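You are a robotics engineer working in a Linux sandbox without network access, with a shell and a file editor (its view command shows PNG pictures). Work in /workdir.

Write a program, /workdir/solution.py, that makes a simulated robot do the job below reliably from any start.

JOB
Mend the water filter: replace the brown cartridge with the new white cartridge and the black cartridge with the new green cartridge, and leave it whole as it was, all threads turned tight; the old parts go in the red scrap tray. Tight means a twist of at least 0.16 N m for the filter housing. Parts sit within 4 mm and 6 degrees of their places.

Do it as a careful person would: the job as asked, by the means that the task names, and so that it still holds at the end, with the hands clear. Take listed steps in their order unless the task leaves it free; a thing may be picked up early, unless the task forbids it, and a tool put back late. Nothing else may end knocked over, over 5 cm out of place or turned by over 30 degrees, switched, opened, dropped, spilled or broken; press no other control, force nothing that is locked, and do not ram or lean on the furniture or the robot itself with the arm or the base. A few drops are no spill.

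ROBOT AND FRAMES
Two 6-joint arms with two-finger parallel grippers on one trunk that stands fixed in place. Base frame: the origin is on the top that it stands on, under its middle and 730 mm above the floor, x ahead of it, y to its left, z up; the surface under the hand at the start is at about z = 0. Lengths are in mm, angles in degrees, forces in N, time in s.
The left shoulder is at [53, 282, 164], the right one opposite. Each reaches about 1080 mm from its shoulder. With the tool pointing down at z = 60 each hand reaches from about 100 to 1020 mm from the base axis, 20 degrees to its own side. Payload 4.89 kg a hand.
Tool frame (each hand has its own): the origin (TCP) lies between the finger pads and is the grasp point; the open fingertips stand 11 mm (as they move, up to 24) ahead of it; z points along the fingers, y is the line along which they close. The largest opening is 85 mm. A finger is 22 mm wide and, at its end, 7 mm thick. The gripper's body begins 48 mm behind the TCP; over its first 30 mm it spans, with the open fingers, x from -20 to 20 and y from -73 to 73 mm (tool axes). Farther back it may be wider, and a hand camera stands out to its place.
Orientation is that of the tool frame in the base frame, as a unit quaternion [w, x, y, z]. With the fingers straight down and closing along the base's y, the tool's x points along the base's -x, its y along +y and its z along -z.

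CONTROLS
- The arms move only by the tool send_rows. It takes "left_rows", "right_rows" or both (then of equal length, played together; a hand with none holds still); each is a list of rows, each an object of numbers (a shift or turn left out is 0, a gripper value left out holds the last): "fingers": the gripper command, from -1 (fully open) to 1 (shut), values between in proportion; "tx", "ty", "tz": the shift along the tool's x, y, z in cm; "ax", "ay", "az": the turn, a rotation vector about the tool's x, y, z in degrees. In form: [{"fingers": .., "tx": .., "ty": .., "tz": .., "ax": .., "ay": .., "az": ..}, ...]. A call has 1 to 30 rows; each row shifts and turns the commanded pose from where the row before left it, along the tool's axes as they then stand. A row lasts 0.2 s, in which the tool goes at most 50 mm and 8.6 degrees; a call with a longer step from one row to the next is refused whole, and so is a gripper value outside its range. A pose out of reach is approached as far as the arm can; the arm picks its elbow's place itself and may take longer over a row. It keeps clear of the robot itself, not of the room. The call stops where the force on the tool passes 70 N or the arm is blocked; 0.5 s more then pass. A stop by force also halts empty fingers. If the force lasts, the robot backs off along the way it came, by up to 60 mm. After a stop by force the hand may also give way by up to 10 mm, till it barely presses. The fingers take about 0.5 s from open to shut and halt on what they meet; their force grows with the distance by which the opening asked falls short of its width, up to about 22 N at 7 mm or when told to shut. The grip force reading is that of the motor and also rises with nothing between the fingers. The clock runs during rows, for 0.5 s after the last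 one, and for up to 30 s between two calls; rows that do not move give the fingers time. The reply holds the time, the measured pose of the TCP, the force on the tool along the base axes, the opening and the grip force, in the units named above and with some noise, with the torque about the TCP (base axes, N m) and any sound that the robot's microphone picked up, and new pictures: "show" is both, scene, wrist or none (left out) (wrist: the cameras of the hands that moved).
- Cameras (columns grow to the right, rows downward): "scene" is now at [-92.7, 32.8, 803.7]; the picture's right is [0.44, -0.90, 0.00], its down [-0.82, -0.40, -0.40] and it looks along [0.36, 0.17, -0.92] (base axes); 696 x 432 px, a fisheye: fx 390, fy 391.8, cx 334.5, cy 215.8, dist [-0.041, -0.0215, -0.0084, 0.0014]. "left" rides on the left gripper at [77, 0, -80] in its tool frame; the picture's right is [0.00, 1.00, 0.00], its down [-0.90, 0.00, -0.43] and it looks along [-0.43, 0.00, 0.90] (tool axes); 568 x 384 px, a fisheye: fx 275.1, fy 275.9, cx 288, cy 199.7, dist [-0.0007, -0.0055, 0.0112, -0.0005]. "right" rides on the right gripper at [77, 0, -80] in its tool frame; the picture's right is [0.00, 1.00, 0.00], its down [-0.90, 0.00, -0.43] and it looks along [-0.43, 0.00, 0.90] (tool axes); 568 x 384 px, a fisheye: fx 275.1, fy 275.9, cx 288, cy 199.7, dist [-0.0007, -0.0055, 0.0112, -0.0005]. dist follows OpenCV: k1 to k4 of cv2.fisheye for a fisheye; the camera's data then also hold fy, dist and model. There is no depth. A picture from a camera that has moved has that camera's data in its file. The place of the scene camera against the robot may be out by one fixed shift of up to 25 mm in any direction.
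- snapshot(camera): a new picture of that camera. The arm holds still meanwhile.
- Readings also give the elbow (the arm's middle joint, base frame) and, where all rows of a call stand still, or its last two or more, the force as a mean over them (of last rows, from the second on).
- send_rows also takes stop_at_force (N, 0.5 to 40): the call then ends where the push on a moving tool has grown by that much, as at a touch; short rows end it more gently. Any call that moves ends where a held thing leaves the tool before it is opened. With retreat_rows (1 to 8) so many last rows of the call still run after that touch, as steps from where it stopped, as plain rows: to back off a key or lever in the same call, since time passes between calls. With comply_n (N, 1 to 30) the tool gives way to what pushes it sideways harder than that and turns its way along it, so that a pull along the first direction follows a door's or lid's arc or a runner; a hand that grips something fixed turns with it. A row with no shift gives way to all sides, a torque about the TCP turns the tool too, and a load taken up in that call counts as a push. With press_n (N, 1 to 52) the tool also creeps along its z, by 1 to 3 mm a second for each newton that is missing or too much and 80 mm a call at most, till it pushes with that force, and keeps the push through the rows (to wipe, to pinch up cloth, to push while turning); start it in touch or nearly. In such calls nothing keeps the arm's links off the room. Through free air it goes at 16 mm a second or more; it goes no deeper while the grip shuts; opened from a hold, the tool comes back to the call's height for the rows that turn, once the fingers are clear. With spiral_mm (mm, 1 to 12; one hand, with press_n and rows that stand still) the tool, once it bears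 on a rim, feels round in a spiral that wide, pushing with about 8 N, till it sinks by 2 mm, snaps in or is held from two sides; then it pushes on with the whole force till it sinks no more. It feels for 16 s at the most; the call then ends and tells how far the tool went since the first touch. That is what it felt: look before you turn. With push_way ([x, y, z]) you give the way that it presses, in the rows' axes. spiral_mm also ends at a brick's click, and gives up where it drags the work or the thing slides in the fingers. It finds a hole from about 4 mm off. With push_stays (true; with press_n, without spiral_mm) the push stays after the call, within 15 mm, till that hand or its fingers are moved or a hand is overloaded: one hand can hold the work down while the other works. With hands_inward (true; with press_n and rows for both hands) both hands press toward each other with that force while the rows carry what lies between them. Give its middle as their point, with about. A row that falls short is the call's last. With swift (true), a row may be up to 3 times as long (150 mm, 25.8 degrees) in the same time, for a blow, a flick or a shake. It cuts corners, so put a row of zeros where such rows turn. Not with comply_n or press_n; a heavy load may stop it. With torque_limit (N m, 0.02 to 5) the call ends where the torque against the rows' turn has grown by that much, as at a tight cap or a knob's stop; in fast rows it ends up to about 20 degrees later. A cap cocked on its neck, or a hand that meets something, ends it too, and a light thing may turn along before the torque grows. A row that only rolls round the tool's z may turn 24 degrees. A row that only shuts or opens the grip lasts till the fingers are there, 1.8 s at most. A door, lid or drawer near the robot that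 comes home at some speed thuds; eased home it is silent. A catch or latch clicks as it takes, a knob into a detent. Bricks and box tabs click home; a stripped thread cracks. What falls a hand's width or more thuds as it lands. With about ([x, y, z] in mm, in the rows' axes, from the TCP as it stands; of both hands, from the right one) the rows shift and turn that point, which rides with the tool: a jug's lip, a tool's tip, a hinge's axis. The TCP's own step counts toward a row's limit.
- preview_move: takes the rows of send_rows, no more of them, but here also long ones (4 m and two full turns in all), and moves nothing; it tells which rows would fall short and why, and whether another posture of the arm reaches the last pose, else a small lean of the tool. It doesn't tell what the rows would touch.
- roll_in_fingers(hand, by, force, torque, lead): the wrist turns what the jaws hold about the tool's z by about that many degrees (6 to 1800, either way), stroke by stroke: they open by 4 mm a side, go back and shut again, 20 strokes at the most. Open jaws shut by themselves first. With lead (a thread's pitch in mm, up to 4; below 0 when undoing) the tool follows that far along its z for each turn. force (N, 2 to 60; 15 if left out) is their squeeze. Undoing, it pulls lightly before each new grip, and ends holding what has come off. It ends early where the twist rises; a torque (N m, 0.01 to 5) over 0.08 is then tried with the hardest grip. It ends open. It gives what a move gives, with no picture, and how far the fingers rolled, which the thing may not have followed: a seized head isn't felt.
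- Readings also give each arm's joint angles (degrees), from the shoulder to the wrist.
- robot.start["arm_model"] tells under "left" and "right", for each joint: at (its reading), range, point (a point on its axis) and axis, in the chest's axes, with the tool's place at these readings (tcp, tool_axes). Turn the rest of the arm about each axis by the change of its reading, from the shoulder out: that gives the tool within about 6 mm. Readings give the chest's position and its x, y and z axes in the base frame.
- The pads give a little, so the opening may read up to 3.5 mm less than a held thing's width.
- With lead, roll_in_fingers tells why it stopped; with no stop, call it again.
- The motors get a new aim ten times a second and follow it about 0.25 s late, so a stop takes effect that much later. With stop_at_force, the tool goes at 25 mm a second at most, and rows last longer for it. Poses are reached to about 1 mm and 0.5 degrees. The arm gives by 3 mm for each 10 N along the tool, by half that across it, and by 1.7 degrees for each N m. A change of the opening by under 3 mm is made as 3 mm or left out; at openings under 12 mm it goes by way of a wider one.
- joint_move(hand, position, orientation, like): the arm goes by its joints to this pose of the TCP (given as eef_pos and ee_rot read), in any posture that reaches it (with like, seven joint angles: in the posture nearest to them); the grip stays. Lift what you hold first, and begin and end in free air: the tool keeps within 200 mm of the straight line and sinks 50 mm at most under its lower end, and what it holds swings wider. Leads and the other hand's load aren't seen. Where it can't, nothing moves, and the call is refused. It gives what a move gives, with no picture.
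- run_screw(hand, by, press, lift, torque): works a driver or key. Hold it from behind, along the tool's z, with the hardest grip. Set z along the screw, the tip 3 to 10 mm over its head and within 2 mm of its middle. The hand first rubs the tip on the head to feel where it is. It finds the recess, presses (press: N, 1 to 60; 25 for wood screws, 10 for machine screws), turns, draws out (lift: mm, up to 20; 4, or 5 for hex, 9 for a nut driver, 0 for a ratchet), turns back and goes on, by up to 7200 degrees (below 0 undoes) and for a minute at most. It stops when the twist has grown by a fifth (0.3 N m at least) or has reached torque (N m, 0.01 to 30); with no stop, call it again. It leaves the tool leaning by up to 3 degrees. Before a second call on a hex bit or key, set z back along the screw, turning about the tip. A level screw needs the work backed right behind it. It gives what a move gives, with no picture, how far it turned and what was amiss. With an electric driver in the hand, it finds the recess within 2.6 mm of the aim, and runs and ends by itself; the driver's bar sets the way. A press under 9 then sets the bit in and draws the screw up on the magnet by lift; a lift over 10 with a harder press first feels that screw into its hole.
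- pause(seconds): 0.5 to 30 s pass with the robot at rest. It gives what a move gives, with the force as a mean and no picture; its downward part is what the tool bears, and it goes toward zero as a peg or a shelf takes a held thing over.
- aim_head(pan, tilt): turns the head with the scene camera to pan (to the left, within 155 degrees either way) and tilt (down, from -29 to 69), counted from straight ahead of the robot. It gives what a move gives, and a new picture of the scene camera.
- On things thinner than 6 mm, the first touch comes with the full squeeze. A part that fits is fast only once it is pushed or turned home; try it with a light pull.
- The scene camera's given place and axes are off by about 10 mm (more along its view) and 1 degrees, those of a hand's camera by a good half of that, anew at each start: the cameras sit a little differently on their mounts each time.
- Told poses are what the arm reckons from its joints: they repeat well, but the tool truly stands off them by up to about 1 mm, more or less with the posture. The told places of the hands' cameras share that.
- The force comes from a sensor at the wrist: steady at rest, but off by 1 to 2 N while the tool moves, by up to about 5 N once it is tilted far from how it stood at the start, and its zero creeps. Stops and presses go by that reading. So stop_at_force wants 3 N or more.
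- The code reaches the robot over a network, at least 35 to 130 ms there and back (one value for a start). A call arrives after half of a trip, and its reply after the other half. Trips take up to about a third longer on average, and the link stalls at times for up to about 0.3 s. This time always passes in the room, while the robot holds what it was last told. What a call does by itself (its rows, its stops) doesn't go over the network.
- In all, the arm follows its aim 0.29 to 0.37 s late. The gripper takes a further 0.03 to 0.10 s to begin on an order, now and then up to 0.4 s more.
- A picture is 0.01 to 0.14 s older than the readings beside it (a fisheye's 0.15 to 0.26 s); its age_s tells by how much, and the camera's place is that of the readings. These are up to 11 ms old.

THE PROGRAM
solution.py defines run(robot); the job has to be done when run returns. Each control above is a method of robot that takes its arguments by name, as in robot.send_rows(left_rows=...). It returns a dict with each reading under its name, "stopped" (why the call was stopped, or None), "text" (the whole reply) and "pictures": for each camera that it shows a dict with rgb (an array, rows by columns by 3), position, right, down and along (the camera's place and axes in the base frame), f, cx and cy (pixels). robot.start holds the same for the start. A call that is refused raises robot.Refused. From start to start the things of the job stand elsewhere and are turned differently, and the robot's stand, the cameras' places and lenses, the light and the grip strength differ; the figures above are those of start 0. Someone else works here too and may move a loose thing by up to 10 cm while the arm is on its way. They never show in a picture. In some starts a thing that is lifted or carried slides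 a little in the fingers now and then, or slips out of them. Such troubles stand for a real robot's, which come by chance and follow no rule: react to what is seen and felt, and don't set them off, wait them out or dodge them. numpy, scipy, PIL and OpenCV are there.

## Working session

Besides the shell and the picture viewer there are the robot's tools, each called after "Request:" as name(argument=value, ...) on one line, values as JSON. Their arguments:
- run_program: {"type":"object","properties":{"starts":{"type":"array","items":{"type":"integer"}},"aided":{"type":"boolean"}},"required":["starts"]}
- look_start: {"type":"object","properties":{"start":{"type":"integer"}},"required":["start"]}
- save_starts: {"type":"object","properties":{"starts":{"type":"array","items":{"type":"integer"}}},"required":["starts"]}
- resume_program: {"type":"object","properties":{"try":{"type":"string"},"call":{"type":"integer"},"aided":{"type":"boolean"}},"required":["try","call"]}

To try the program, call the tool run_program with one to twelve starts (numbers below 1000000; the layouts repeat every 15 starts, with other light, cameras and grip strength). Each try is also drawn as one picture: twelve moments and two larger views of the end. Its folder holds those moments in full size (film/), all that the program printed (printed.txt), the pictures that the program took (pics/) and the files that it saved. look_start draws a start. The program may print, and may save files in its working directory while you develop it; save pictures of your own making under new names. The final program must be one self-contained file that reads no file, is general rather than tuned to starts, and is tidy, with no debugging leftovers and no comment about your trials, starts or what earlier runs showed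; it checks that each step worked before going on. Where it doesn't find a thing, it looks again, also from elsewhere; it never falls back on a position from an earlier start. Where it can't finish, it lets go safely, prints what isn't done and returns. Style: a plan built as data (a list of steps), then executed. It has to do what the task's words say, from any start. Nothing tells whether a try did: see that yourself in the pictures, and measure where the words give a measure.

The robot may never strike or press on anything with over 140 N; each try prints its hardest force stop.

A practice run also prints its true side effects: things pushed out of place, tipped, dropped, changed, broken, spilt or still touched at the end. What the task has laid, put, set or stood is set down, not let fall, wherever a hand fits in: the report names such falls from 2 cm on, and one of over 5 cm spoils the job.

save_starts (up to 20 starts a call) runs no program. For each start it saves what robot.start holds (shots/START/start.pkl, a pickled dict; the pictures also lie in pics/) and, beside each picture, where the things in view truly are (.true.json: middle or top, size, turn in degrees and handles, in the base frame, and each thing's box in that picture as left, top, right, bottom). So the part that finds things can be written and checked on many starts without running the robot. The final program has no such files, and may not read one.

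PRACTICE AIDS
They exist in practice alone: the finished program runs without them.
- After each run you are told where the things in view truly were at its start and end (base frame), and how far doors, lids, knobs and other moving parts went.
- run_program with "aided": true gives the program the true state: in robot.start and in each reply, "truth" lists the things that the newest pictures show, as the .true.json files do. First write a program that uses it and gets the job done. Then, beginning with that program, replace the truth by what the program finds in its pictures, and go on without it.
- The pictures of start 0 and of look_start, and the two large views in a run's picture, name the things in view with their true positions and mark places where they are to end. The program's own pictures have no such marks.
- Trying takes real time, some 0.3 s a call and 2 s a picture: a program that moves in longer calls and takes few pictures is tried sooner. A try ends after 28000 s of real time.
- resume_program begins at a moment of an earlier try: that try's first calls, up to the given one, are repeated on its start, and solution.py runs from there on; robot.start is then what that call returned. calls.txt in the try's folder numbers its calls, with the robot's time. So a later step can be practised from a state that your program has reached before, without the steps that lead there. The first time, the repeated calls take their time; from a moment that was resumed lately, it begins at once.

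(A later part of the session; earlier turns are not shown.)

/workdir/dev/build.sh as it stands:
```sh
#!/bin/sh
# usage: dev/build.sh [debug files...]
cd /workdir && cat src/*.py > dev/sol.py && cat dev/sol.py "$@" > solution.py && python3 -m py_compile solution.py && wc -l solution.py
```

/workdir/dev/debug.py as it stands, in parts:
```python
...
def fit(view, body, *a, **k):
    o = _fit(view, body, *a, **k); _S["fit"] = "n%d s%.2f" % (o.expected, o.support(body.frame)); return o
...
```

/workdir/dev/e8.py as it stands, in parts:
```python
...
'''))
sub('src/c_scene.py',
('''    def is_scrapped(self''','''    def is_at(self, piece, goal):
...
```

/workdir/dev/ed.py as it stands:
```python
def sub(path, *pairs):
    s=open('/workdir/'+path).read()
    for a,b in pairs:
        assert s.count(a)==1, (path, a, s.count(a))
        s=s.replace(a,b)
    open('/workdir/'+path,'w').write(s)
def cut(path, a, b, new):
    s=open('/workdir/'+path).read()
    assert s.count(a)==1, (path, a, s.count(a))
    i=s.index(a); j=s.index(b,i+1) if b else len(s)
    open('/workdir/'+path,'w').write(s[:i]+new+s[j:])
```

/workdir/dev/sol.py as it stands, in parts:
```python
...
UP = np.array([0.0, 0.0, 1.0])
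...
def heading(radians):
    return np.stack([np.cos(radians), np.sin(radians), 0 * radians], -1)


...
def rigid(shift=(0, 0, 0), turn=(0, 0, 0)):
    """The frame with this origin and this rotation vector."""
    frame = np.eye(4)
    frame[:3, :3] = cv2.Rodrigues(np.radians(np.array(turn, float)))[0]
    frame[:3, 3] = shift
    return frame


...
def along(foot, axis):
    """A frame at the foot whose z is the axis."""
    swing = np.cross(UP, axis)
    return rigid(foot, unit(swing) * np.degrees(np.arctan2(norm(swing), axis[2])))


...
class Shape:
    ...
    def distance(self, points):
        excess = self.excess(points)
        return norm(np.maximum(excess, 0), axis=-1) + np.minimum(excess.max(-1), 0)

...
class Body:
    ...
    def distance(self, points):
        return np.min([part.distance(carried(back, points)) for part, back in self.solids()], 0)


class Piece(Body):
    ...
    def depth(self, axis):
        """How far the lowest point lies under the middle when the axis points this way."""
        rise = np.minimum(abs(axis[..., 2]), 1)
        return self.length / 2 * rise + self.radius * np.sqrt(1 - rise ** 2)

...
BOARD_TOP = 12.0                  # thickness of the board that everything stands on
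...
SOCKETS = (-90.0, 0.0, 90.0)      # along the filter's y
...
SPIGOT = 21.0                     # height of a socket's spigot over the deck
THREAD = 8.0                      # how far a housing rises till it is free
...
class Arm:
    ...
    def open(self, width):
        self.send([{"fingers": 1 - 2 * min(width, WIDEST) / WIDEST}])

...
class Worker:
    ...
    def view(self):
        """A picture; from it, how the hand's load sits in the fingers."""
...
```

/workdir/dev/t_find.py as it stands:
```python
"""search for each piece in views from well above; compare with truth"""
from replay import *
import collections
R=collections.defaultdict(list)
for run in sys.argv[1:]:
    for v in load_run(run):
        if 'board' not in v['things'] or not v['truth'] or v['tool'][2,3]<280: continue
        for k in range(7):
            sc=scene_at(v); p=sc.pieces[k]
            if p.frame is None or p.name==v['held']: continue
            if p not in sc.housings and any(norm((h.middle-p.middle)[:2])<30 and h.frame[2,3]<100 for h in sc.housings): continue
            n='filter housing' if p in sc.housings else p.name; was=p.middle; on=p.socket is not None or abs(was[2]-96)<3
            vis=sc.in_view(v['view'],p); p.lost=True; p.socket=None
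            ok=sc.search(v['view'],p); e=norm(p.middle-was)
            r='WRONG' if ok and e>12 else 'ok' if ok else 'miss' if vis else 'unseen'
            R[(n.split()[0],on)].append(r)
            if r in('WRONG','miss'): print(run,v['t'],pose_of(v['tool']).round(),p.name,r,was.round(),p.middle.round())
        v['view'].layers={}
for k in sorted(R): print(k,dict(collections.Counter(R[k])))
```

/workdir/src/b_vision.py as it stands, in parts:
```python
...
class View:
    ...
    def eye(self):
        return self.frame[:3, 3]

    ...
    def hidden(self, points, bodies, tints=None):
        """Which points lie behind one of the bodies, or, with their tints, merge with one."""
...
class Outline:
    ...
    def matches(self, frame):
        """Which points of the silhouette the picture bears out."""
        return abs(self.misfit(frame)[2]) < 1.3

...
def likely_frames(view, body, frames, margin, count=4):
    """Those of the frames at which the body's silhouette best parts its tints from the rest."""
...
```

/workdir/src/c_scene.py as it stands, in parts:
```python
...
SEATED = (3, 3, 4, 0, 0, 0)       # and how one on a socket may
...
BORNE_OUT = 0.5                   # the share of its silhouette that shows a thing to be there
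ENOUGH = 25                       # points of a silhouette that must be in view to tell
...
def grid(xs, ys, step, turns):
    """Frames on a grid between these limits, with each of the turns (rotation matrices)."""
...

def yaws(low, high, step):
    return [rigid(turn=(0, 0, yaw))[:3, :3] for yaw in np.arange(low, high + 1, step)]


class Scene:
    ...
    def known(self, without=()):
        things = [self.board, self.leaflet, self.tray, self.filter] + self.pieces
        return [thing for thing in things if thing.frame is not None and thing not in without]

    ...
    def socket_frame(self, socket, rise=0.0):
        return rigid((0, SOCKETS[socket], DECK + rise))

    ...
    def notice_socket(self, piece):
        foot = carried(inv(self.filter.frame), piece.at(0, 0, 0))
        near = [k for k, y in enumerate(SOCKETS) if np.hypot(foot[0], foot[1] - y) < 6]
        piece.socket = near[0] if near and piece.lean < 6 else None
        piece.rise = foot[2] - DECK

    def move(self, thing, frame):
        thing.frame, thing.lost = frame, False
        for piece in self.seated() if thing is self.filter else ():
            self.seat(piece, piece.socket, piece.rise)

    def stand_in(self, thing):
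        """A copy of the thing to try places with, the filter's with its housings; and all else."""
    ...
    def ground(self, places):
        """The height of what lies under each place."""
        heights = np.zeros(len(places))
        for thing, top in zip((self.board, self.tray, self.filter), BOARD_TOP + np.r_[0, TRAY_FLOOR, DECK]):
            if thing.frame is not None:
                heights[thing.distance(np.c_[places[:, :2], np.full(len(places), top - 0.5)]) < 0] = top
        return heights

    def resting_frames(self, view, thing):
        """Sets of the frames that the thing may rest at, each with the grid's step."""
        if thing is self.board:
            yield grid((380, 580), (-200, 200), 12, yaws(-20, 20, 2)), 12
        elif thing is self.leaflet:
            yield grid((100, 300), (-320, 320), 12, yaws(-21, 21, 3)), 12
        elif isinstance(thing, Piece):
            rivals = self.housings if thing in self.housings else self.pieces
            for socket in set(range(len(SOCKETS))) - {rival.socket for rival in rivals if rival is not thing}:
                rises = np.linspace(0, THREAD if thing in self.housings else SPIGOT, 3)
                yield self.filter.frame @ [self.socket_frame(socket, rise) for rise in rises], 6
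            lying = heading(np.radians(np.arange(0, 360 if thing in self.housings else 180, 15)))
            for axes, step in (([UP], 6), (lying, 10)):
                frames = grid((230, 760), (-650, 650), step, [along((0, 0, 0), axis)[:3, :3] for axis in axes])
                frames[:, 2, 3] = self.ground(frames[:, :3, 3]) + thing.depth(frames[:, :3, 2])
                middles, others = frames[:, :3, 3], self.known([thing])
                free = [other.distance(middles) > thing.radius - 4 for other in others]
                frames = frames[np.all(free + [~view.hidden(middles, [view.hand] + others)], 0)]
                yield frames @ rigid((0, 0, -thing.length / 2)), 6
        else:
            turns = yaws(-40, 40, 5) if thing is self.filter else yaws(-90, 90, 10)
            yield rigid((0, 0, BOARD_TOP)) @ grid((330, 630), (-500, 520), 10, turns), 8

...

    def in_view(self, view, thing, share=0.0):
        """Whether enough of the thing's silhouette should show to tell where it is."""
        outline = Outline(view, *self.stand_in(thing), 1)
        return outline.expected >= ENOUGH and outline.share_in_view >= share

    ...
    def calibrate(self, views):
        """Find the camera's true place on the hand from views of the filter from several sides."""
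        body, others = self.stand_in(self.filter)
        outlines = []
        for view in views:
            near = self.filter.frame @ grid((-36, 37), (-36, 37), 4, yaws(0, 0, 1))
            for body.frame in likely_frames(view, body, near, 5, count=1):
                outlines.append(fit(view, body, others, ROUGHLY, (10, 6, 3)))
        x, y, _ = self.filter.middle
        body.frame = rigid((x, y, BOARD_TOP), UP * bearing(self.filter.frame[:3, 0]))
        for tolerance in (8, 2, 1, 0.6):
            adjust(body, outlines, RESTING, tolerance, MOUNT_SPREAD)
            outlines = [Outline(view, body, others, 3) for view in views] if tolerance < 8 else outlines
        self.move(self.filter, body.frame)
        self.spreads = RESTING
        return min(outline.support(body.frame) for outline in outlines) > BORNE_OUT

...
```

```bash
cd /workdir/dev && python3 - <<'EOF'
from ed import *
cut('src/c_scene.py','    def resting_frames(','    def in_view(','''    def socket_frames(self, piece):
        """For each socket that is free for the piece, the frames at which it may sit on it."""
        rivals = self.housings if piece in self.housings else self.pieces
        taken = {rival.socket for rival in rivals if rival is not piece}
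        rises = np.linspace(0, THREAD if piece in self.housings else SPIGOT, 3)
        for socket in set(range(len(SOCKETS))) - taken:
            yield self.filter.frame @ [self.socket_frame(socket, rise) for rise in rises]

    def loose_frames(self, view, piece):
        """The frames in view at which the piece may stand, and then those at which it may lie."""
        others = self.known([piece])
        lying = heading(np.radians(np.arange(0, 360 if piece in self.housings else 180, 15)))
        for axes, step in (([UP], 6), (lying, 10)):
            turns = [along((0, 0, 0), axis)[:3, :3] for axis in axes]
            frames = grid((230, 760), (-650, 650), step, turns)
            middles = frames[:, :3, 3]
            middles[:, 2] = self.ground(middles) + piece.depth(frames[:, :3, 2])
            free = [other.distance(middles) > piece.radius - 4 for other in others]
            frames = frames[np.all(free, 0) & ~view.hidden(middles, [view.hand] + others)]
            yield frames @ rigid((0, 0, -piece.length / 2))

    def search(self, view, thing):
        """Look for the thing all over the view; tells whether it was found."""
        if thing is self.board:
            return self.try_frames(view, thing, grid((380, 580), (-200, 200), 12, yaws(20, 2)), 12)
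        if thing is self.leaflet:
            return self.try_frames(view, thing, grid((100, 300), (-320, 320), 12, yaws(21, 3)), 12)
        if not isinstance(thing, Piece):
            frames = grid((330, 630), (-500, 520), 10, yaws(40, 5) if thing is self.filter else yaws(90, 10))
            return self.try_frames(view, thing, rigid(BOARD_TOP * UP) @ frames, 8)
        found = (any(self.try_frames(view, thing, frames, 6, SEATED) for frames in self.socket_frames(thing))
                 or any(self.try_frames(view, thing, frames, 6, all_round=True)
                        for frames in self.loose_frames(view, thing)))
        if found:
            self.notice_socket(thing)
        return found

    def try_frames(self, view, thing, frames, margin, spreads=None, all_round=False):
        """Fit the thing at the likeliest of the frames; it takes the best that is borne out."""
        body, others = self.stand_in(thing)
        found = []
        for body.frame in likely_frames(view, body, frames, margin):
            outline = fit(view, body, others, spreads or self.spreads)
            support = (outline.support_all_round if all_round else outline.support)(body.frame)
            if outline.expected >= ENOUGH and support > BORNE_OUT:
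                found.append((outline.matches(body.frame).sum(), body.frame))
        if found:
            self.move(thing, max(found, key=lambda pair: pair[0])[1])
        return bool(found)

''')
sub('src/c_scene.py',('''def yaws(low, high, step):
    return [rigid(turn=(0, 0, yaw))[:3, :3] for yaw in np.arange(low, high + 1, step)]''','''def yaws(limit, step):
    return [rigid(turn=yaw * UP)[:3, :3] for yaw in np.arange(-limit, limit + 1, step)]'''),('yaws(0, 0, 1)','[np.eye(3)]'))
EOF
./build.sh dev/debug.py dev/x_mishap.py; python3 t_find.py 018_start36 021_start53 2>&1 | cut -c1-170 | grep -v "black cartridge"
```

```text
1762 solution.py
021_start53 583.7 [401.  61. 380.   0.   0.] green cartridge miss [571. -32.  60.] [571. -32.  60.]
021_start53 705.6 [ 420. -150.  381.   90.    0.] brown cartridge miss [464. 256.  64.] [464. 256.  64.]
('black', np.False_) {'unseen': 1, 'ok': 10, 'WRONG': 4, 'miss': 3}
('black', True) {'unseen': 2}
('brown', np.False_) {'ok': 22, 'unseen': 3, 'miss': 1}
('brown', True) {'ok': 2}
('filter', np.False_) {'ok': 19}
('filter', True) {'ok': 52, 'unseen': 6}
('green', np.False_) {'ok': 23, 'unseen': 1, 'miss': 1}
('green', True) {'unseen': 1}
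('white', np.False_) {'ok': 3}
('white', True) {'unseen': 4, 'ok': 1}
```

Request:
run_program(starts=[46,53,57,58,52], aided=true)

```text
start 46: the program ran to its end; ended at 706 s after 420 calls; force stops 0; side effects: none; picture: runs/022_start46/film.png
truly, at the start (base frame, mm): white cartridge middle [510.0, -181.0, 60.0], turned -112.0 degrees; green cartridge middle [445.0, -237.0, 60.0], turned 92.0 degrees; pink cartridge middle [475.0, 125.0, 96.0], turned 90.0 degrees; filter housing middle [475.0, -55.0, 111.0], turned 90.0 degrees; filter housing middle [475.0, 35.0, 111.0], turned 90.0 degrees; filter housing middle [475.0, 125.0, 111.0], turned 90.0 degrees; brown cartridge middle [475.0, -55.0, 96.0], turned 90.0 degrees; black cartridge middle [475.0, 35.0, 96.0], turned 90.0 degrees; purifier scrap top [475.0, 370.0, 16.0], turned 90.0 degrees; red scrap tray middle [475.0, 370.0, 30.0], turned 90.0 degrees; water filter base middle [475.0, 56.0, 75.0], turned 90.0 degrees; grey board middle [475.0, 55.0, 10.0], turned 90.0 degrees
truly, at the end (base frame, mm): white cartridge middle [473.0, -56.0, 96.0], turned -113.0 degrees; green cartridge middle [474.0, 35.0, 96.0], turned 49.0 degrees; pink cartridge middle [475.0, 124.0, 96.0], turned 90.0 degrees; filter housing middle [474.0, -56.0, 111.0], turned -86.0 degrees; filter housing middle [474.0, 34.0, 111.0], turned -149.0 degrees; filter housing middle [475.0, 124.0, 111.0], turned 90.0 degrees; brown cartridge middle [437.0, 354.0, 64.0], turned 60.0 degrees; black cartridge middle [517.0, 326.0, 64.0], turned 165.0 degrees; purifier scrap top [475.0, 370.0, 16.0], turned 90.0 degrees; water filter base middle [474.0, 55.0, 75.0], turned 90.0 degrees; grey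 board middle [475.0, 55.0, 10.0], turned 90.0 degrees; filter leaflet middle [197.0, -82.0, 133.0], turned 90.0 degrees
truly, parts that move: herb spinner crank turns from 0 (shut) to 360 (open) degrees: -0 at the start, -0 to -0 on the way, -0 at the end
Trying again: the housing 1 slipped out of the fingers
The filter is mended.

start 53: the program ran to its end; ended at 686 s after 341 calls; force stops 0; side effects: purifier spent2 was dropped, not set down; picture: runs/022_start53/film.png
truly, at the start (base frame, mm): white cartridge middle [579.0, -297.0, 60.0], turned -145.0 degrees; green cartridge middle [571.0, -33.0, 60.0], turned -9.0 degrees; pink cartridge middle [475.0, 25.0, 96.0], turned 90.0 degrees; filter housing middle [475.0, -155.0, 111.0], turned 90.0 degrees; filter housing middle [475.0, -65.0, 111.0], turned 90.0 degrees; filter housing middle [475.0, 25.0, 111.0], turned 90.0 degrees; brown cartridge middle [475.0, -155.0, 96.0], turned 90.0 degrees; black cartridge middle [475.0, -65.0, 96.0], turned 90.0 degrees; purifier scrap top [475.0, 270.0, 16.0], turned 90.0 degrees; red scrap tray middle [475.0, 270.0, 30.0], turned 90.0 degrees; water filter base middle [475.0, -44.0, 75.0], turned 90.0 degrees; grey board middle [475.0, -45.0, 10.0], turned 90.0 degrees
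truly, at the end (base frame, mm): white cartridge middle [472.0, -156.0, 96.0], turned -10.0 degrees; green cartridge middle [571.0, -33.0, 60.0], turned -9.0 degrees; pink cartridge middle [474.0, 25.0, 96.0], turned 89.0 degrees; filter housing middle [472.0, -155.0, 111.0], turned -160.0 degrees; filter housing middle [408.0, -311.0, 75.0], turned -170.0 degrees; filter housing middle [474.0, 25.0, 111.0], turned 89.0 degrees; brown cartridge middle [462.0, 256.0, 64.0], turned 89.0 degrees; black cartridge middle [388.0, -14.0, 48.0], turned 41.0 degrees; purifier scrap top [475.0, 270.0, 16.0], turned 90.0 degrees; water filter base middle [473.0, -44.0, 75.0], turned 89.0 degrees; filter leaflet middle [187.0, -36.0, 133.0], turned 91.0 degrees; grey board middle [475.0, -45.0, 10.0], turned 90.0 degrees
Trying again: the black cartridge slipped out of the fingers
Trying again: the black cartridge is not where it was
Trying again: the black cartridge is not where it was
Trying again: the black cartridge is not where it was
Trying again: the black cartridge is not where it was
Could not put the black cartridge in the scrap tray: the black cartridge is not where it was.
Not done: put the black cartridge in the scrap tray; fit the green cartridge; put the housing over the green cartridge; tighten the housing of the green cartridge; put the leaflet back if it was slid aside; take the hand clear and look the work over.

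start 57: the program ran to its end; ended at 723 s after 428 calls; force stops 0; side effects: none; picture: runs/022_start57/film.png
truly, at the start (base frame, mm): white cartridge middle [514.0, -208.0, 60.0], turned 58.0 degrees; green cartridge middle [379.0, 93.0, 60.0], turned -61.0 degrees; pink cartridge middle [475.0, 125.0, 96.0], turned 90.0 degrees; filter housing middle [475.0, -55.0, 111.0], turned 90.0 degrees; filter housing middle [475.0, 35.0, 111.0], turned 90.0 degrees; filter housing middle [475.0, 125.0, 111.0], turned 90.0 degrees; brown cartridge middle [475.0, -55.0, 96.0], turned 90.0 degrees; black cartridge middle [475.0, 35.0, 96.0], turned 90.0 degrees; purifier scrap top [475.0, 370.0, 16.0], turned 90.0 degrees; red scrap tray middle [475.0, 370.0, 30.0], turned 90.0 degrees; water filter base middle [475.0, 56.0, 75.0], turned 90.0 degrees; grey board middle [475.0, 55.0, 10.0], turned 90.0 degrees
truly, at the end (base frame, mm): white cartridge middle [479.0, -57.0, 96.0], turned 58.0 degrees; green cartridge middle [476.0, 33.0, 96.0], turned -108.0 degrees; pink cartridge middle [473.0, 122.0, 96.0], turned 92.0 degrees; filter housing middle [480.0, -57.0, 111.0], turned -128.0 degrees; filter housing middle [477.0, 33.0, 111.0], turned -145.0 degrees; filter housing middle [473.0, 123.0, 111.0], turned 92.0 degrees; brown cartridge middle [436.0, 354.0, 64.0], turned 61.0 degrees; black cartridge middle [516.0, 327.0, 64.0], turned 167.0 degrees; purifier scrap top [475.0, 370.0, 16.0], turned 90.0 degrees; water filter base middle [476.0, 54.0, 75.0], turned 92.0 degrees; filter leaflet middle [184.0, -51.0, 133.0], turned 94.0 degrees; grey board middle [475.0, 55.0, 10.0], turned 90.0 degrees
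Trying again: the housing 1 slipped out of the fingers
Trying again: the hand was stopped on its way
The filter is mended.

start 58: the program ran to its end; ended at 728 s after 426 calls; force stops 0; side effects: none; picture: runs/022_start58/film.png
truly, at the start (base frame, mm): white cartridge middle [501.0, -241.0, 60.0], turned -36.0 degrees; green cartridge middle [591.0, -228.0, 60.0], turned 135.0 degrees; pink cartridge middle [475.0, 125.0, 96.0], turned 90.0 degrees; filter housing middle [475.0, -55.0, 111.0], turned 90.0 degrees; filter housing middle [475.0, 35.0, 111.0], turned 90.0 degrees; filter housing middle [475.0, 125.0, 111.0], turned 90.0 degrees; brown cartridge middle [475.0, -55.0, 96.0], turned 90.0 degrees; black cartridge middle [475.0, 35.0, 96.0], turned 90.0 degrees; purifier scrap top [475.0, 370.0, 16.0], turned 90.0 degrees; water filter base middle [475.0, 56.0, 75.0], turned 90.0 degrees; red scrap tray middle [475.0, 370.0, 30.0], turned 90.0 degrees; grey board middle [475.0, 55.0, 10.0], turned 90.0 degrees; filter leaflet middle [174.0, 5.0, 133.0], turned 88.0 degrees
truly, at the end (base frame, mm): white cartridge middle [473.0, -57.0, 96.0], turned -60.0 degrees; green cartridge middle [473.0, 34.0, 96.0], turned -179.0 degrees; pink cartridge middle [475.0, 124.0, 96.0], turned 90.0 degrees; filter housing middle [473.0, -56.0, 111.0], turned -147.0 degrees; filter housing middle [474.0, 34.0, 111.0], turned -144.0 degrees; filter housing middle [474.0, 124.0, 111.0], turned 90.0 degrees; brown cartridge middle [437.0, 356.0, 64.0], turned 165.0 degrees; black cartridge middle [543.0, 327.0, 64.0], turned 3.0 degrees; purifier scrap top [475.0, 370.0, 16.0], turned 90.0 degrees; water filter base middle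 [474.0, 55.0, 75.0], turned 90.0 degrees; filter leaflet middle [174.0, 5.0, 133.0], turned 88.0 degrees; grey board middle [475.0, 55.0, 10.0], turned 90.0 degrees
Trying again: the white cartridge slipped out of the fingers
Trying again: the black cartridge slipped out of the fingers
The filter is mended.

start 52: the program ran to its end; ended at 587 s after 312 calls; force stops 0; side effects: purifier housing1 on the floor; picture: runs/022_start52/film.png
truly, at the start (base frame, mm): white cartridge middle [532.0, -321.0, 60.0], turned -67.0 degrees; green cartridge middle [432.0, -267.0, 60.0], turned -22.0 degrees; pink cartridge middle [475.0, 25.0, 96.0], turned 90.0 degrees; filter housing middle [475.0, -155.0, 111.0], turned 90.0 degrees; filter housing middle [475.0, -65.0, 111.0], turned 90.0 degrees; filter housing middle [475.0, 25.0, 111.0], turned 90.0 degrees; brown cartridge middle [475.0, -155.0, 96.0], turned 90.0 degrees; black cartridge middle [475.0, -65.0, 96.0], turned 90.0 degrees; purifier scrap top [475.0, 270.0, 16.0], turned 90.0 degrees; red scrap tray middle [475.0, 270.0, 30.0], turned 90.0 degrees; water filter base middle [475.0, -43.0, 75.0], turned 90.0 degrees; grey board middle [475.0, -45.0, 10.0], turned 90.0 degrees; filter leaflet middle [198.0, -106.0, 133.0], turned 89.0 degrees
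truly, at the end (base frame, mm): white cartridge middle [472.0, -155.0, 96.0], turned 53.0 degrees; green cartridge middle [432.0, -267.0, 60.0], turned -22.0 degrees; pink cartridge middle [474.0, 25.0, 96.0], turned 90.0 degrees; filter housing middle [473.0, -155.0, 111.0], turned -149.0 degrees; filter housing middle [1265.0, 477.0, -701.0], turned -29.0 degrees; filter housing middle [474.0, 25.0, 111.0], turned 90.0 degrees; brown cartridge middle [459.0, 258.0, 64.0], turned 89.0 degrees; black cartridge middle [473.0, -65.0, 96.0], turned 90.0 degrees; purifier scrap top [475.0, 270.0, 16.0], turned 90.0 degrees; water filter base middle [474.0, -43.0, 75.0], turned 90.0 degrees; filter leaflet middle [198.0, -106.0, 133.0], turned 89.0 degrees; grey board middle [475.0, -45.0, 10.0], turned 90.0 degrees
Trying again: the housing 2 slipped out of the fingers
Could not unscrew the housing of the black cartridge and stand it by: not to be seen: housing 2.
Not done: unscrew the housing of the black cartridge and stand it by; put the black cartridge in the scrap tray; fit the green cartridge; put the housing over the green cartridge; tighten the housing of the green cartridge; put the leaflet back if it was slid aside; take the hand clear and look the work over.
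```

```bash
cd /workdir/runs && for r in 022_start46 022_start57; do echo == $r; grep -A16 "######## .*bias" $r/log.txt | grep "####\|stopped\|RELEASE" | cut -c1-150; done; echo; sed -n '/########/,/===== put the brown/p' 022_start57/log.txt | grep "track\|confirm\|search\|!!\|best_g\|stopped\|picture\|GRIP" | cut -c1-180 | head -40; echo; sed -n '/########/,$p' 022_start53/log.txt | grep "track\|confirm\|search\|!!\|best_g\|stopped\|picture" | cut -c1-170 | head -16
```

```text
== 022_start46
    ######## ('white cartridge', 'bias', (-3, 2))
      > t247.9 15 {'stop_at_force': 4.0} [473.5 -54.3 140.8  59.7  -0. ] F [ 1.5 -0.8  1. ] T 0.010 w 37.4 stopped in row 15 : touch 
      > t253.7 12 {'stop_at_force': 4.0} [475.  -53.8 127.1  59.7   0.2] F [ 0.1 -0.6  1.1] T 0.040 w 37.4 stopped in row 9 : touch 
    RELEASE
    ######## ('housing 2', 'bias', (0, 4))
      > t589.1 12 {'stop_at_force': 4.0} [ 475.9   37.6  193.1 -239.9   -0.3] F [0.2 0.  1.3] T 0.000 w 42.9 stopped in row 5 : touch 
      > t593.6 12 {'stop_at_force': 4.0} [ 477.8   37.2  192.8 -239.9   -0.3] F [ 0.5 -0.7  1.7] T 0.010 w 42.9 stopped in row 4 : touch 
      > t597.6 12 {'stop_at_force': 4.0} [ 473.    37.6  192.9 -239.9   -0.3] F [ 0.4 -0.5  1.6] T 0.020 w 42.9 stopped in row 4 : touch 
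      > t601.8 12 {'stop_at_force': 4.0} [ 475.2   40.6  193.  -240.    -0.1] F [ 0.6 -0.1  1.2] T 0.030 w 42.9 stopped in row 5 : touch 
      > t606.5 12 {'stop_at_force': 4.0} [ 474.8   33.8  189.2 -240.    -0.3] F [-0.4 -3.8 -0.5] T 0.020 w 42.9 stopped in row 6 : touch 
    RELEASE
== 022_start57
    ######## ('housing 1', 'bias', (3, -2))
      > t329.8 12 {'stop_at_force': 4.0} [480.9 -56.8 189.2  60.3  -0.4] F [-5.   3.4 -0.6] T -0.030 w 41.5 stopped in row 6 : touch 
    RELEASE
    ######## ('green cartridge', 'bias', (1, -4))
      > t585.7 12 {'stop_at_force': 4.0} [ 477.3   28.6  127.6 -254.8   15. ] F [0.8 0.6 0.2] T -0.020 w 36.4 stopped in row 6 : touch 
    RELEASE

  !! set_down Setback the housing 1 slipped out of the fingers
    > t107.1 picture [ 439.8  -63.7  337.  -190.    -0.2]
    search View housing 1 -> True cpu 0.0
      > t119.2 picture [ 474.5  -56.5  245.4 -109.7    0. ]
      track filter True n193 s0.86 [476.   34.3  12. ] d [0.1 0.1 0. ] err [ 1.2 -0.7] tilt 0 yaw 90.0 yaw -0.5
      confirm housing 1 True n99 s0.76 [475.3 -55.8 119.3] d [ 0.   0.7 -0.5] err [ 0.3 -0.8  0.3] tilt 0 lean 0.0 rise 8.3
      > t125.6 picture [ 475.7  -55.6  189.7 -109.7    0. ]
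      track filter True n194 s0.82 [475.9  34.4  12. ] d [-0.1  0.1  0. ] err [ 1.1 -0.6] tilt 0 yaw 90.0 yaw -0.4
      confirm housing 1 True n110 s0.78 [475.3 -55.7 118.8] d [ 0.   0.  -0.4] err [ 0.3 -0.7 -0.2] tilt 0 lean 0.0 rise 7.8
  GRIP housing 1 43.0
    > t130.9 8 {'stop_at_force': 3} [ 474.8  -55.3  188.9 -109.7   -0.1] F [-0.2 -0.9 -0.5] T 0.000 w 42.8 stopped in row 3 : touch 
    > t138.6 8 {'stop_at_force': 3} [ 475.8  -54.9  192.2 -190.3   -0. ] F [ 0.4 -0.5 -1.5] T -0.070 w 42.8 stopped in row 3 : touch 
    > t145.3 picture [ 475.5  -56.   191.  -109.8   -0. ]
    track filter True n198 s0.69 [477.3  34.4  12. ] d [ 1.4 -0.   0. ] err [ 1.1 -0.6] tilt 0 yaw 91.0 yaw 0.5
    track filter True n198 s0.69 [477.3  34.4  12. ] d [0. 0. 0.] err [ 1.1 -0.6] tilt 0 yaw 91.0 yaw 0.5
    confirm housing 1 True n111 s0.77 [478.  -55.8 118.7] d [-0.1 -0.2 -3.2] err [-0.  -0.8 -0.3] tilt 0 lean 0.0 rise 7.7
  GRIP housing 1 43.0
    > t150.7 8 {'stop_at_force': 3} [ 477.6  -55.4  188.3 -109.8   -0. ] F [-0.7 -0.3 -0.7] T -0.010 w 42.8 stopped in row 3 : touch 
    > t158.9 8 {'stop_at_force': 3} [ 478.8  -55.1  191.9 -190.2    0.1] F [ 0.9  0.  -1.7] T -0.090 w 42.8 stopped in row 2 : touch 
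    > t166.0 picture [ 478.   -55.7  191.5 -109.5    0.1]
    track filter True n192 s0.67 [478.6  34.2  12. ] d [ 1.3 -0.1  0. ] err [ 1.  -0.8] tilt 0 yaw 92.0 yaw 1.5
    track filter True n192 s0.67 [478.6  34.2  12. ] d [0. 0. 0.] err [ 1.  -0.8] tilt 0 yaw 92.0 yaw 1.5
    confirm housing 1 True n109 s0.78 [480.9 -55.9 119. ] d [-0.1 -0.2 -2.8] err [-0.1 -0.9  0. ] tilt 0 lean 0.0 rise 8.0
  GRIP housing 1 43.0
    > t172.2 8 {'stop_at_force': 3} [ 480.2  -56.1  189.6 -109.5    0.1] F [-1.1 -0.5 -0.7] T 0.000 w 42.8 stopped in row 2 : touch 
  > t177.0 19  [ 481.8  -57.5  190.7 -267.2    0.3] F [ 0.1 -0.5 -1.3] T -0.070 w 41.5 stopped in row 14 : the held thing left the tool 
    > t183.0 picture [ 481.6  -57.   305.9 -267.2    0.2]
    track_held housing 1 None n70 s0.79 (still n76 s0.27) [480.9 -57.6 235.3] d [0. 0. 0.] err [-1.1 -2.6  0.3] tilt 0 lean 0.1 rise 10.3
    > t190.9 picture [ 403.5 -211.2  174.4   89.7    0.2]
    track_held housing 1 None n79 s0.82 (still n80 s0.31) [ 403.  -211.7  103.8] d [0. 0. 0.] err [-1.  -2.7  0.8] tilt 0 lean 0.1 rise 10.3
      > t198.1 12 {'stop_at_force': 4.0} [ 403.9 -211.1  146.4   89.7    0.1] F [-1.4 -0.5 -0.5] T 0.020 w 41.5 stopped in row 6 : touch 
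  > t202.0 picture [ 403.4 -210.6  201.4   89.7    0.1]
  confirm housing 1 True n101 s0.90 [ 403.3 -209.6   75. ] d [0.4 1.4 0. ] err [-0.7 -0.6  0. ] tilt 0 lean 0.0 rise -36.0
      > t329.8 12 {'stop_at_force': 4.0} [480.9 -56.8 189.2  60.3  -0.4] F [-5.   3.4 -0.6] T -0.030 w 41.5 stopped in row 6 : touch 
  > t334.2 picture [482.9 -58.5 244.3  60.2  -0.2]
  track filter True n168 s0.89 [477.2  33.7  12. ] d [-0.1 -0.3  0. ] err [ 0.6 -0.3] tilt 0 yaw 92.0 yaw 1.8
  confirm housing 1 True n80 s0.82 [480.1 -56.1 118.9] d [ 0.3 -0.  -0.1] err [-0.9 -0.1 -0.1] tilt 0 lean 0.0 rise 7.9
    > t341.3 picture [ 480.7  -56.5  243.2 -190.1    0.2]
    track filter True n276 s0.89 [477.9  33.1  12. ] d [ 0.7 -0.5  0. ] err [ 1.2 -0.9] tilt 0 yaw 92.0 yaw 1.8
    confirm housing 1 True n99 s0.80 [480.8 -56.9 119.3] d [ 0.6 -0.8  0.4] err [-0.2 -0.9  0.3] tilt 0 lean 0.0 rise 8.3

  !! set_down Setback the black cartridge slipped out of the fingers
    > t497.5 picture [ 412.7  -29.7  233.5 -247.9   15.4]
    search View black cartridge -> False cpu 1.5
    > t507.8 picture [472.4   5.3 240.  -89.6  -0.1]
    search View black cartridge -> False cpu 1.6
    > t514.8 picture [402.8 -64.6 239.7   0.   -0.2]
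    search View black cartridge -> False cpu 1.8
    > t522.0 picture [ 473.  -134.4  240.3   89.8   -0. ]
    search View black cartridge -> False cpu 1.6
    > t529.2 picture [ 542.8  -70.2  240.3 -185.2   -0.1]
    search View black cartridge -> False cpu 1.7
    > t538.7 picture [429.5 -59.2 429.9   0.4   5.2]
    search View black cartridge -> True cpu 1.8
  best_grasp black cartridge Goal -> ([357.3   5.   40.  -31.9 -15. ], 38) cpu 3.6
    > t553.0 picture [357.4   4.4  95.3 -32.  -15.2]
    track black cartridge False n128 s0.30 [386.2 -13.   31. ] d [0. 0. 0.] err [ -1.8   1.  -17. ] tilt 116 lean 90.0 rise -17.0
```

View /workdir/runs/022_start53/film.png

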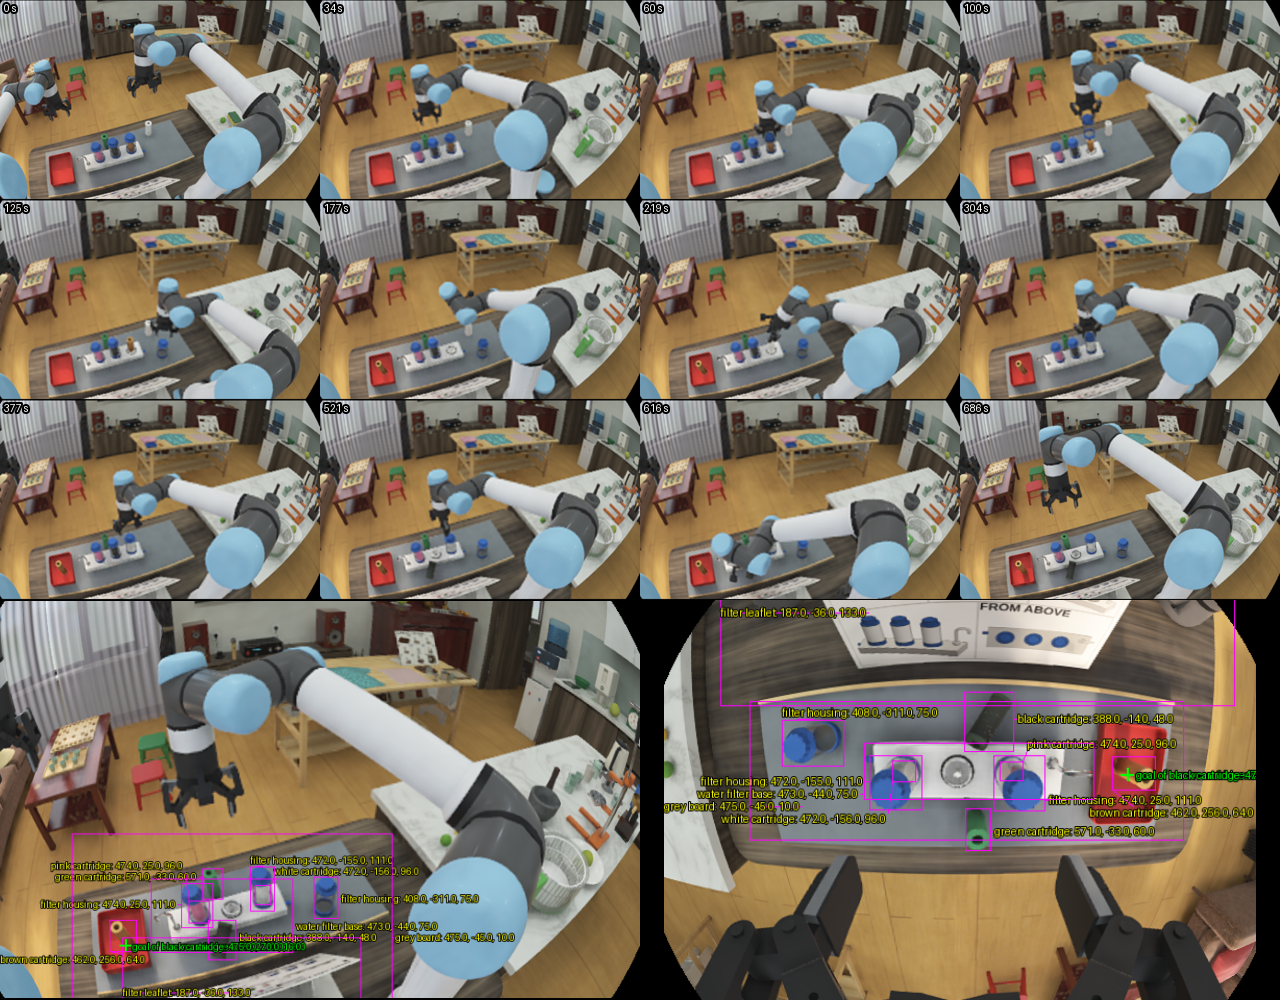

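```bash
cd /workdir/runs && sed -n '/########/,/LIFT/p' 022_start57/log.txt | grep "> t\|PULLS\|!!" | cut -c1-170 | sed -n 8,60p; grep -A22 "===== unscrew the housing of the black" 022_start57/log.txt | grep -c . ; sed -n '/===== unscrew the housing of the black/,/LIFT/p' 022_start57/log.txt | grep "> t\|PULLS\|!!\|confirm" | tail -12 | cut -c1-170; python3 - <<'EOF'
import pickle
V=pickle.load(open('022_start57/views.pkl','rb'))
for v in V:
    if 60<v['t']<200: print(v['t'],[(t['name'][:9],t['centre'],t['yaw'],t['tilt']) for t in v['truth'] if t['name'] in('filter housing','brown cartridge','water filter base') and (t['centre'][1]<-20 or t['name'][0]=='w')])
EOF
grep -n " 12[6-9]\.[0-9] s\| 13[0-9]\.[0-9] s" 022_start57/calls.txt
```

```text
        > t114.8 30  [467.9 -57.7 265.5 -51.1   0.1] F [-0.4 -0.7 -0.6] T 0.000 w 62.9  
        > t117.2 8  [ 474.6  -56.5  245.5 -109.7   -0.1] F [ 0.  -0.6 -0.7] T -0.010 w 62.9  
        > t118.1 1 {'stop_at_force': 4.0} [ 474.5  -56.5  245.4 -109.7    0. ] F [-0.1 -0.4 -0.9] T -0.010 w 62.9  
      > t119.2 picture [ 474.5  -56.5  245.4 -109.7    0. ]
      > t124.5 10 {'stop_at_force': 4.0} [ 475.8  -55.6  189.6 -109.7    0. ] F [ 0.1 -0.2 -0.7] T 0.000 w 62.9  
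      > t125.6 picture [ 475.7  -55.6  189.7 -109.7    0. ]
    > t128.6 1  [ 474.8  -55.3  188.9 -109.7   -0.1] F [-0.6 -0.9 -0.4] T -0.010 w 42.8  
  PULLS_FREE
    > t130.9 8 {'stop_at_force': 3} [ 474.8  -55.3  188.9 -109.7   -0.1] F [-0.2 -0.9 -0.5] T 0.000 w 42.8 stopped in row 3 : touch 
  > t136.4 19  [ 475.8  -54.9  192.2 -190.4   -0.1] F [ 3.6  1.6 -1.8] T -0.520 w 42.8  
  PULLS_FREE
    > t137.5 2  [ 475.7  -55.   192.2 -190.3    0.1] F [ 3.   1.7 -1.9] T -0.500 w 42.8  
    > t138.6 8 {'stop_at_force': 3} [ 475.8  -54.9  192.2 -190.3   -0. ] F [ 0.4 -0.5 -1.5] T -0.070 w 42.8 stopped in row 3 : touch 
    > t139.6 1  [ 475.7  -55.   192.2 -190.2   -0. ] F [0.6 2.7 0.6] T -0.330 w 42.8  
    > t140.7 1  [ 475.6  -56.   191.1 -189.6   -0. ] F [-0.5  0.  -0.8] T -0.020 w 62.9  
    > t144.2 14  [ 475.6  -56.   191.1 -110.1    0.1] F [-0.2 -0.5 -0.7] T 0.000 w 62.9  
    > t145.3 picture [ 475.5  -56.   191.  -109.8   -0. ]
    > t148.3 1  [ 477.6  -55.3  188.3 -109.8   -0. ] F [-0.8 -0.4 -0.5] T -0.010 w 42.8  
  PULLS_FREE
    > t150.7 8 {'stop_at_force': 3} [ 477.6  -55.4  188.3 -109.8   -0. ] F [-0.7 -0.3 -0.7] T -0.010 w 42.8 stopped in row 3 : touch 
  > t156.7 19  [ 478.8  -55.1  191.9 -190.2    0.1] F [ 3.2  2.6 -1.7] T -0.540 w 42.8  
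  PULLS_FREE
    > t157.8 2  [ 478.8  -55.1  191.9 -190.2    0.1] F [ 3.3  2.6 -1.6] T -0.530 w 42.8  
    > t158.9 8 {'stop_at_force': 3} [ 478.8  -55.1  191.9 -190.2    0.1] F [ 0.9  0.  -1.7] T -0.090 w 42.8 stopped in row 2 : touch 
    > t159.8 1  [ 478.6  -55.1  191.9 -190.1    0.2] F [ 3.9  2.8 -1.9] T -0.300 w 42.8  
    > t161.4 1  [ 478.8  -55.   191.8 -190.1    0.2] F [-0.7 -0.2 -0.9] T -0.020 w 62.9  
    > t164.9 14  [ 478.   -55.8  191.5 -109.8   -0. ] F [-0.9 -0.6 -1.1] T -0.020 w 62.9  
    > t166.0 picture [ 478.   -55.7  191.5 -109.5    0.1]
    > t169.9 1  [ 480.2  -56.1  189.6 -109.5    0.1] F [-1.5 -0.9  1.7] T 0.000 w 42.8  
  PULLS_FREE
    > t172.2 8 {'stop_at_force': 3} [ 480.2  -56.1  189.6 -109.5    0.1] F [-1.1 -0.5 -0.7] T 0.000 w 42.8 stopped in row 2 : touch 
    > t173.1 1  [ 480.3  -56.1  189.6 -109.5    0.1] F [-4.5 -0.7  1.9] T -0.010 w 42.8  
  > t177.0 19  [ 481.8  -57.5  190.7 -267.2    0.3] F [ 0.1 -0.5 -1.3] T -0.070 w 41.5 stopped in row 14 : the held thing left the tool 
      > t328.0 5 {'stop_at_force': 4.0} [482.6 -58.9 193.1  60.2  -0.2] F [-1.1 -0.7 -1.9] T 0.000 w 41.5  
      > t329.8 12 {'stop_at_force': 4.0} [480.9 -56.8 189.2  60.3  -0.4] F [-5.   3.4 -0.6] T -0.030 w 41.5 stopped in row 6 : touch 
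      > t331.4 1  [480.5 -56.8 189.1  60.3  -0.5] F [-0.6 -0.7 -1.1] T -0.010 w 61.9  
    > t333.1 5  [482.9 -58.5 244.2  60.2  -0.2] F [-0.2 -0.1 -1.9] T -0.030 w 61.9  
  > t334.2 picture [482.9 -58.5 244.3  60.2  -0.2]
    > t335.5 1  [482.9 -58.5 244.3  60.2  -0.2] F [-0.6 -0.3 -1.9] T -0.020 w 61.9  
      > t339.3 15  [ 480.7  -56.5  243.1 -190.     0.2] F [-0.5  0.2 -0.4] T -0.010 w 61.9  
      > t340.2 1 {'stop_at_force': 4.0} [ 480.6  -56.5  243.2 -190.1    0.2] F [-0.6 -0.2 -0.5] T -0.010 w 61.9  
    > t341.3 picture [ 480.7  -56.5  243.2 -190.1    0.2]
    > t345.5 10 {'stop_at_force': 4.0} [ 480.7  -57.4  188.5 -190.1    0.2] F [-0.9  0.2 -1. ] T 0.010 w 61.5  
    > t346.6 picture [ 480.7  -57.4  188.7 -190.1    0.2]
  > t353.7 1  [ 479.9  -56.3  189.1 -190.1    0.2] F [-0.3  3.2  1.8] T -0.030 w 42.8  
  > t362.8 24 {'torque_limit': 0.1} [ 480.3  -56.9  186.  -110.1   -0.2] F [-1.2  0.1 -1. ] T 0.020 w 42.8  
  > t363.9 1  [ 480.3  -56.9  186.  -110.1   -0.3] F [-0.8  0.1 -1.4] T -0.010 w 62.9  
  > t367.4 14  [ 480.1  -56.7  185.5 -190.    -0.2] F [-0.5  0.2 -0.9] T 0.000 w 62.9  
  > t368.6 picture [ 480.1  -56.8  185.5 -190.2   -0.1]
  > t374.7 1  [ 479.8  -56.4  185.6 -190.2   -0.1] F [ 0.5  3.3 -1.3] T -0.010 w 41.5  
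  > t383.4 24 {'torque_limit': 0.1} [ 480.1  -56.7  182.7 -110.4    0.1] F [-0.8  3.6 -1. ] T 0.040 w 41.5  
  > t384.5 1  [ 479.9  -57.6  182.5 -110.3   -0.4] F [-0.6  0.  -0.8] T -0.010 w 61.9  
  > t388.1 14  [ 479.8  -57.5  182.8 -190.1    0.3] F [-0.7 -0.1 -1.3] T -0.020 w 61.9  
23
    > t449.3 picture [ 477.4   33.1  184.2 -110.    -0.1]
    confirm housing 2 True n102 s0.78 [477.2  32.4 113.8] d [ 0.9  0.  -0.2] err [ 0.2 -0.6 -0.2] tilt 0 lean 0.0 rise 2.8
    > t453.3 1  [ 476.4   32.4  183.4 -110.     0. ] F [-4.9  0.6 -0.5] T 0.000 w 42.8  
  > t457.9 19  [ 476.    33.   186.5 -189.8   -0.2] F [-2.7  4.  -3.3] T -0.050 w 42.8  
    > t459.4 1  [ 476.    33.2  186.4 -189.6   -0.2] F [-1.1  0.1 -1.2] T -0.020 w 62.9  
    > t462.9 14  [ 476.8   32.4  187.2 -110.    -0.2] F [-1.   0.6 -1.5] T -0.020 w 62.9  
    > t464.0 picture [ 476.9   32.4  187.1 -110.    -0.2]
    confirm housing 2 True n105 s0.77 [477.3  32.1 117.2] d [ 1.4 -0.1  0.3] err [ 0.3 -0.9 -0.8] tilt 0 lean 0.0 rise 6.2
    > t467.0 1  [ 476.6   32.6  187.4 -110.    -0.2] F [-4.4  0.6 -0.7] T -0.030 w 42.2  
  > t471.5 19  [ 477.2   32.6  191.  -189.6   -0.1] F [-1.1  0.2 -1.9] T -0.010 w 42.2  
  PULLS_FREE
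    > t475.0 8 {'stop_at_force': 3} [ 477.1   32.4  199.4 -189.8   -0.1] F [-1.5  0.1 -1.7] T -0.020 w 42.2  
62.9 [('filter ho', [475.0, -55.0, 114.0], 10.0, 0), ('brown car', [475.0, -55.0, 96.0], 90.0, 0), ('water fil', [475.0, 56.0, 75.0], 90.0, 0)]
76.7 [('filter ho', [475.0, -55.0, 118.0], -69.0, 0), ('brown car', [475.0, -55.0, 96.0], 90.0, 0), ('water fil', [475.0, 56.0, 75.0], 90.0, 0)]
96.4 [('filter ho', [475.0, -56.0, 245.0], -149.0, 0), ('brown car', [475.0, -55.0, 96.0], 90.0, 0), ('water fil', [475.0, 56.0, 75.0], 90.0, 0)]
107.1 [('filter ho', [475.0, -55.0, 119.0], -138.0, 0), ('brown car', [475.0, -55.0, 96.0], 90.0, 0), ('water fil', [475.0, 56.0, 75.0], 90.0, 0)]
119.2 [('filter ho', [475.0, -55.0, 119.0], -138.0, 0), ('brown car', [475.0, -55.0, 96.0], 90.0, 0), ('water fil', [475.0, 56.0, 75.0], 90.0, 0)]
125.6 [('filter ho', [475.0, -55.0, 119.0], -138.0, 0), ('brown car', [475.0, -55.0, 96.0], 90.0, 0), ('water fil', [475.0, 56.0, 75.0], 90.0, 0)]
145.3 [('filter ho', [478.0, -55.0, 119.0], -135.0, 0), ('brown car', [477.0, -55.0, 96.0], 91.0, 0), ('water fil', [476.0, 56.0, 75.0], 91.0, 0)]
166.0 [('filter ho', [481.0, -55.0, 119.0], -134.0, 0), ('brown car', [480.0, -55.0, 96.0], 92.0, 0), ('water fil', [477.0, 56.0, 75.0], 92.0, 0)]
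183.0 [('filter ho', [482.0, -55.0, 235.0], -134.0, 0), ('brown car', [481.0, -56.0, 96.0], 92.0, 0), ('water fil', [477.0, 56.0, 75.0], 92.0, 0)]
190.9 [('filter ho', [404.0, -209.0, 103.0], -137.0, 0), ('brown car', [481.0, -56.0, 96.0], 92.0, 0), ('water fil', [477.0, 56.0, 75.0], 92.0, 0)]
66:66 126.9 s send_rows
67:67 128.6 s send_rows
68:68 129.8 s send_rows
69:69 130.9 s send_rows
70:70 131.8 s send_rows
71:71 136.4 s send_rows
72:72 137.5 s send_rows
73:73 138.6 s send_rows
74:74 139.6 s send_rows
```

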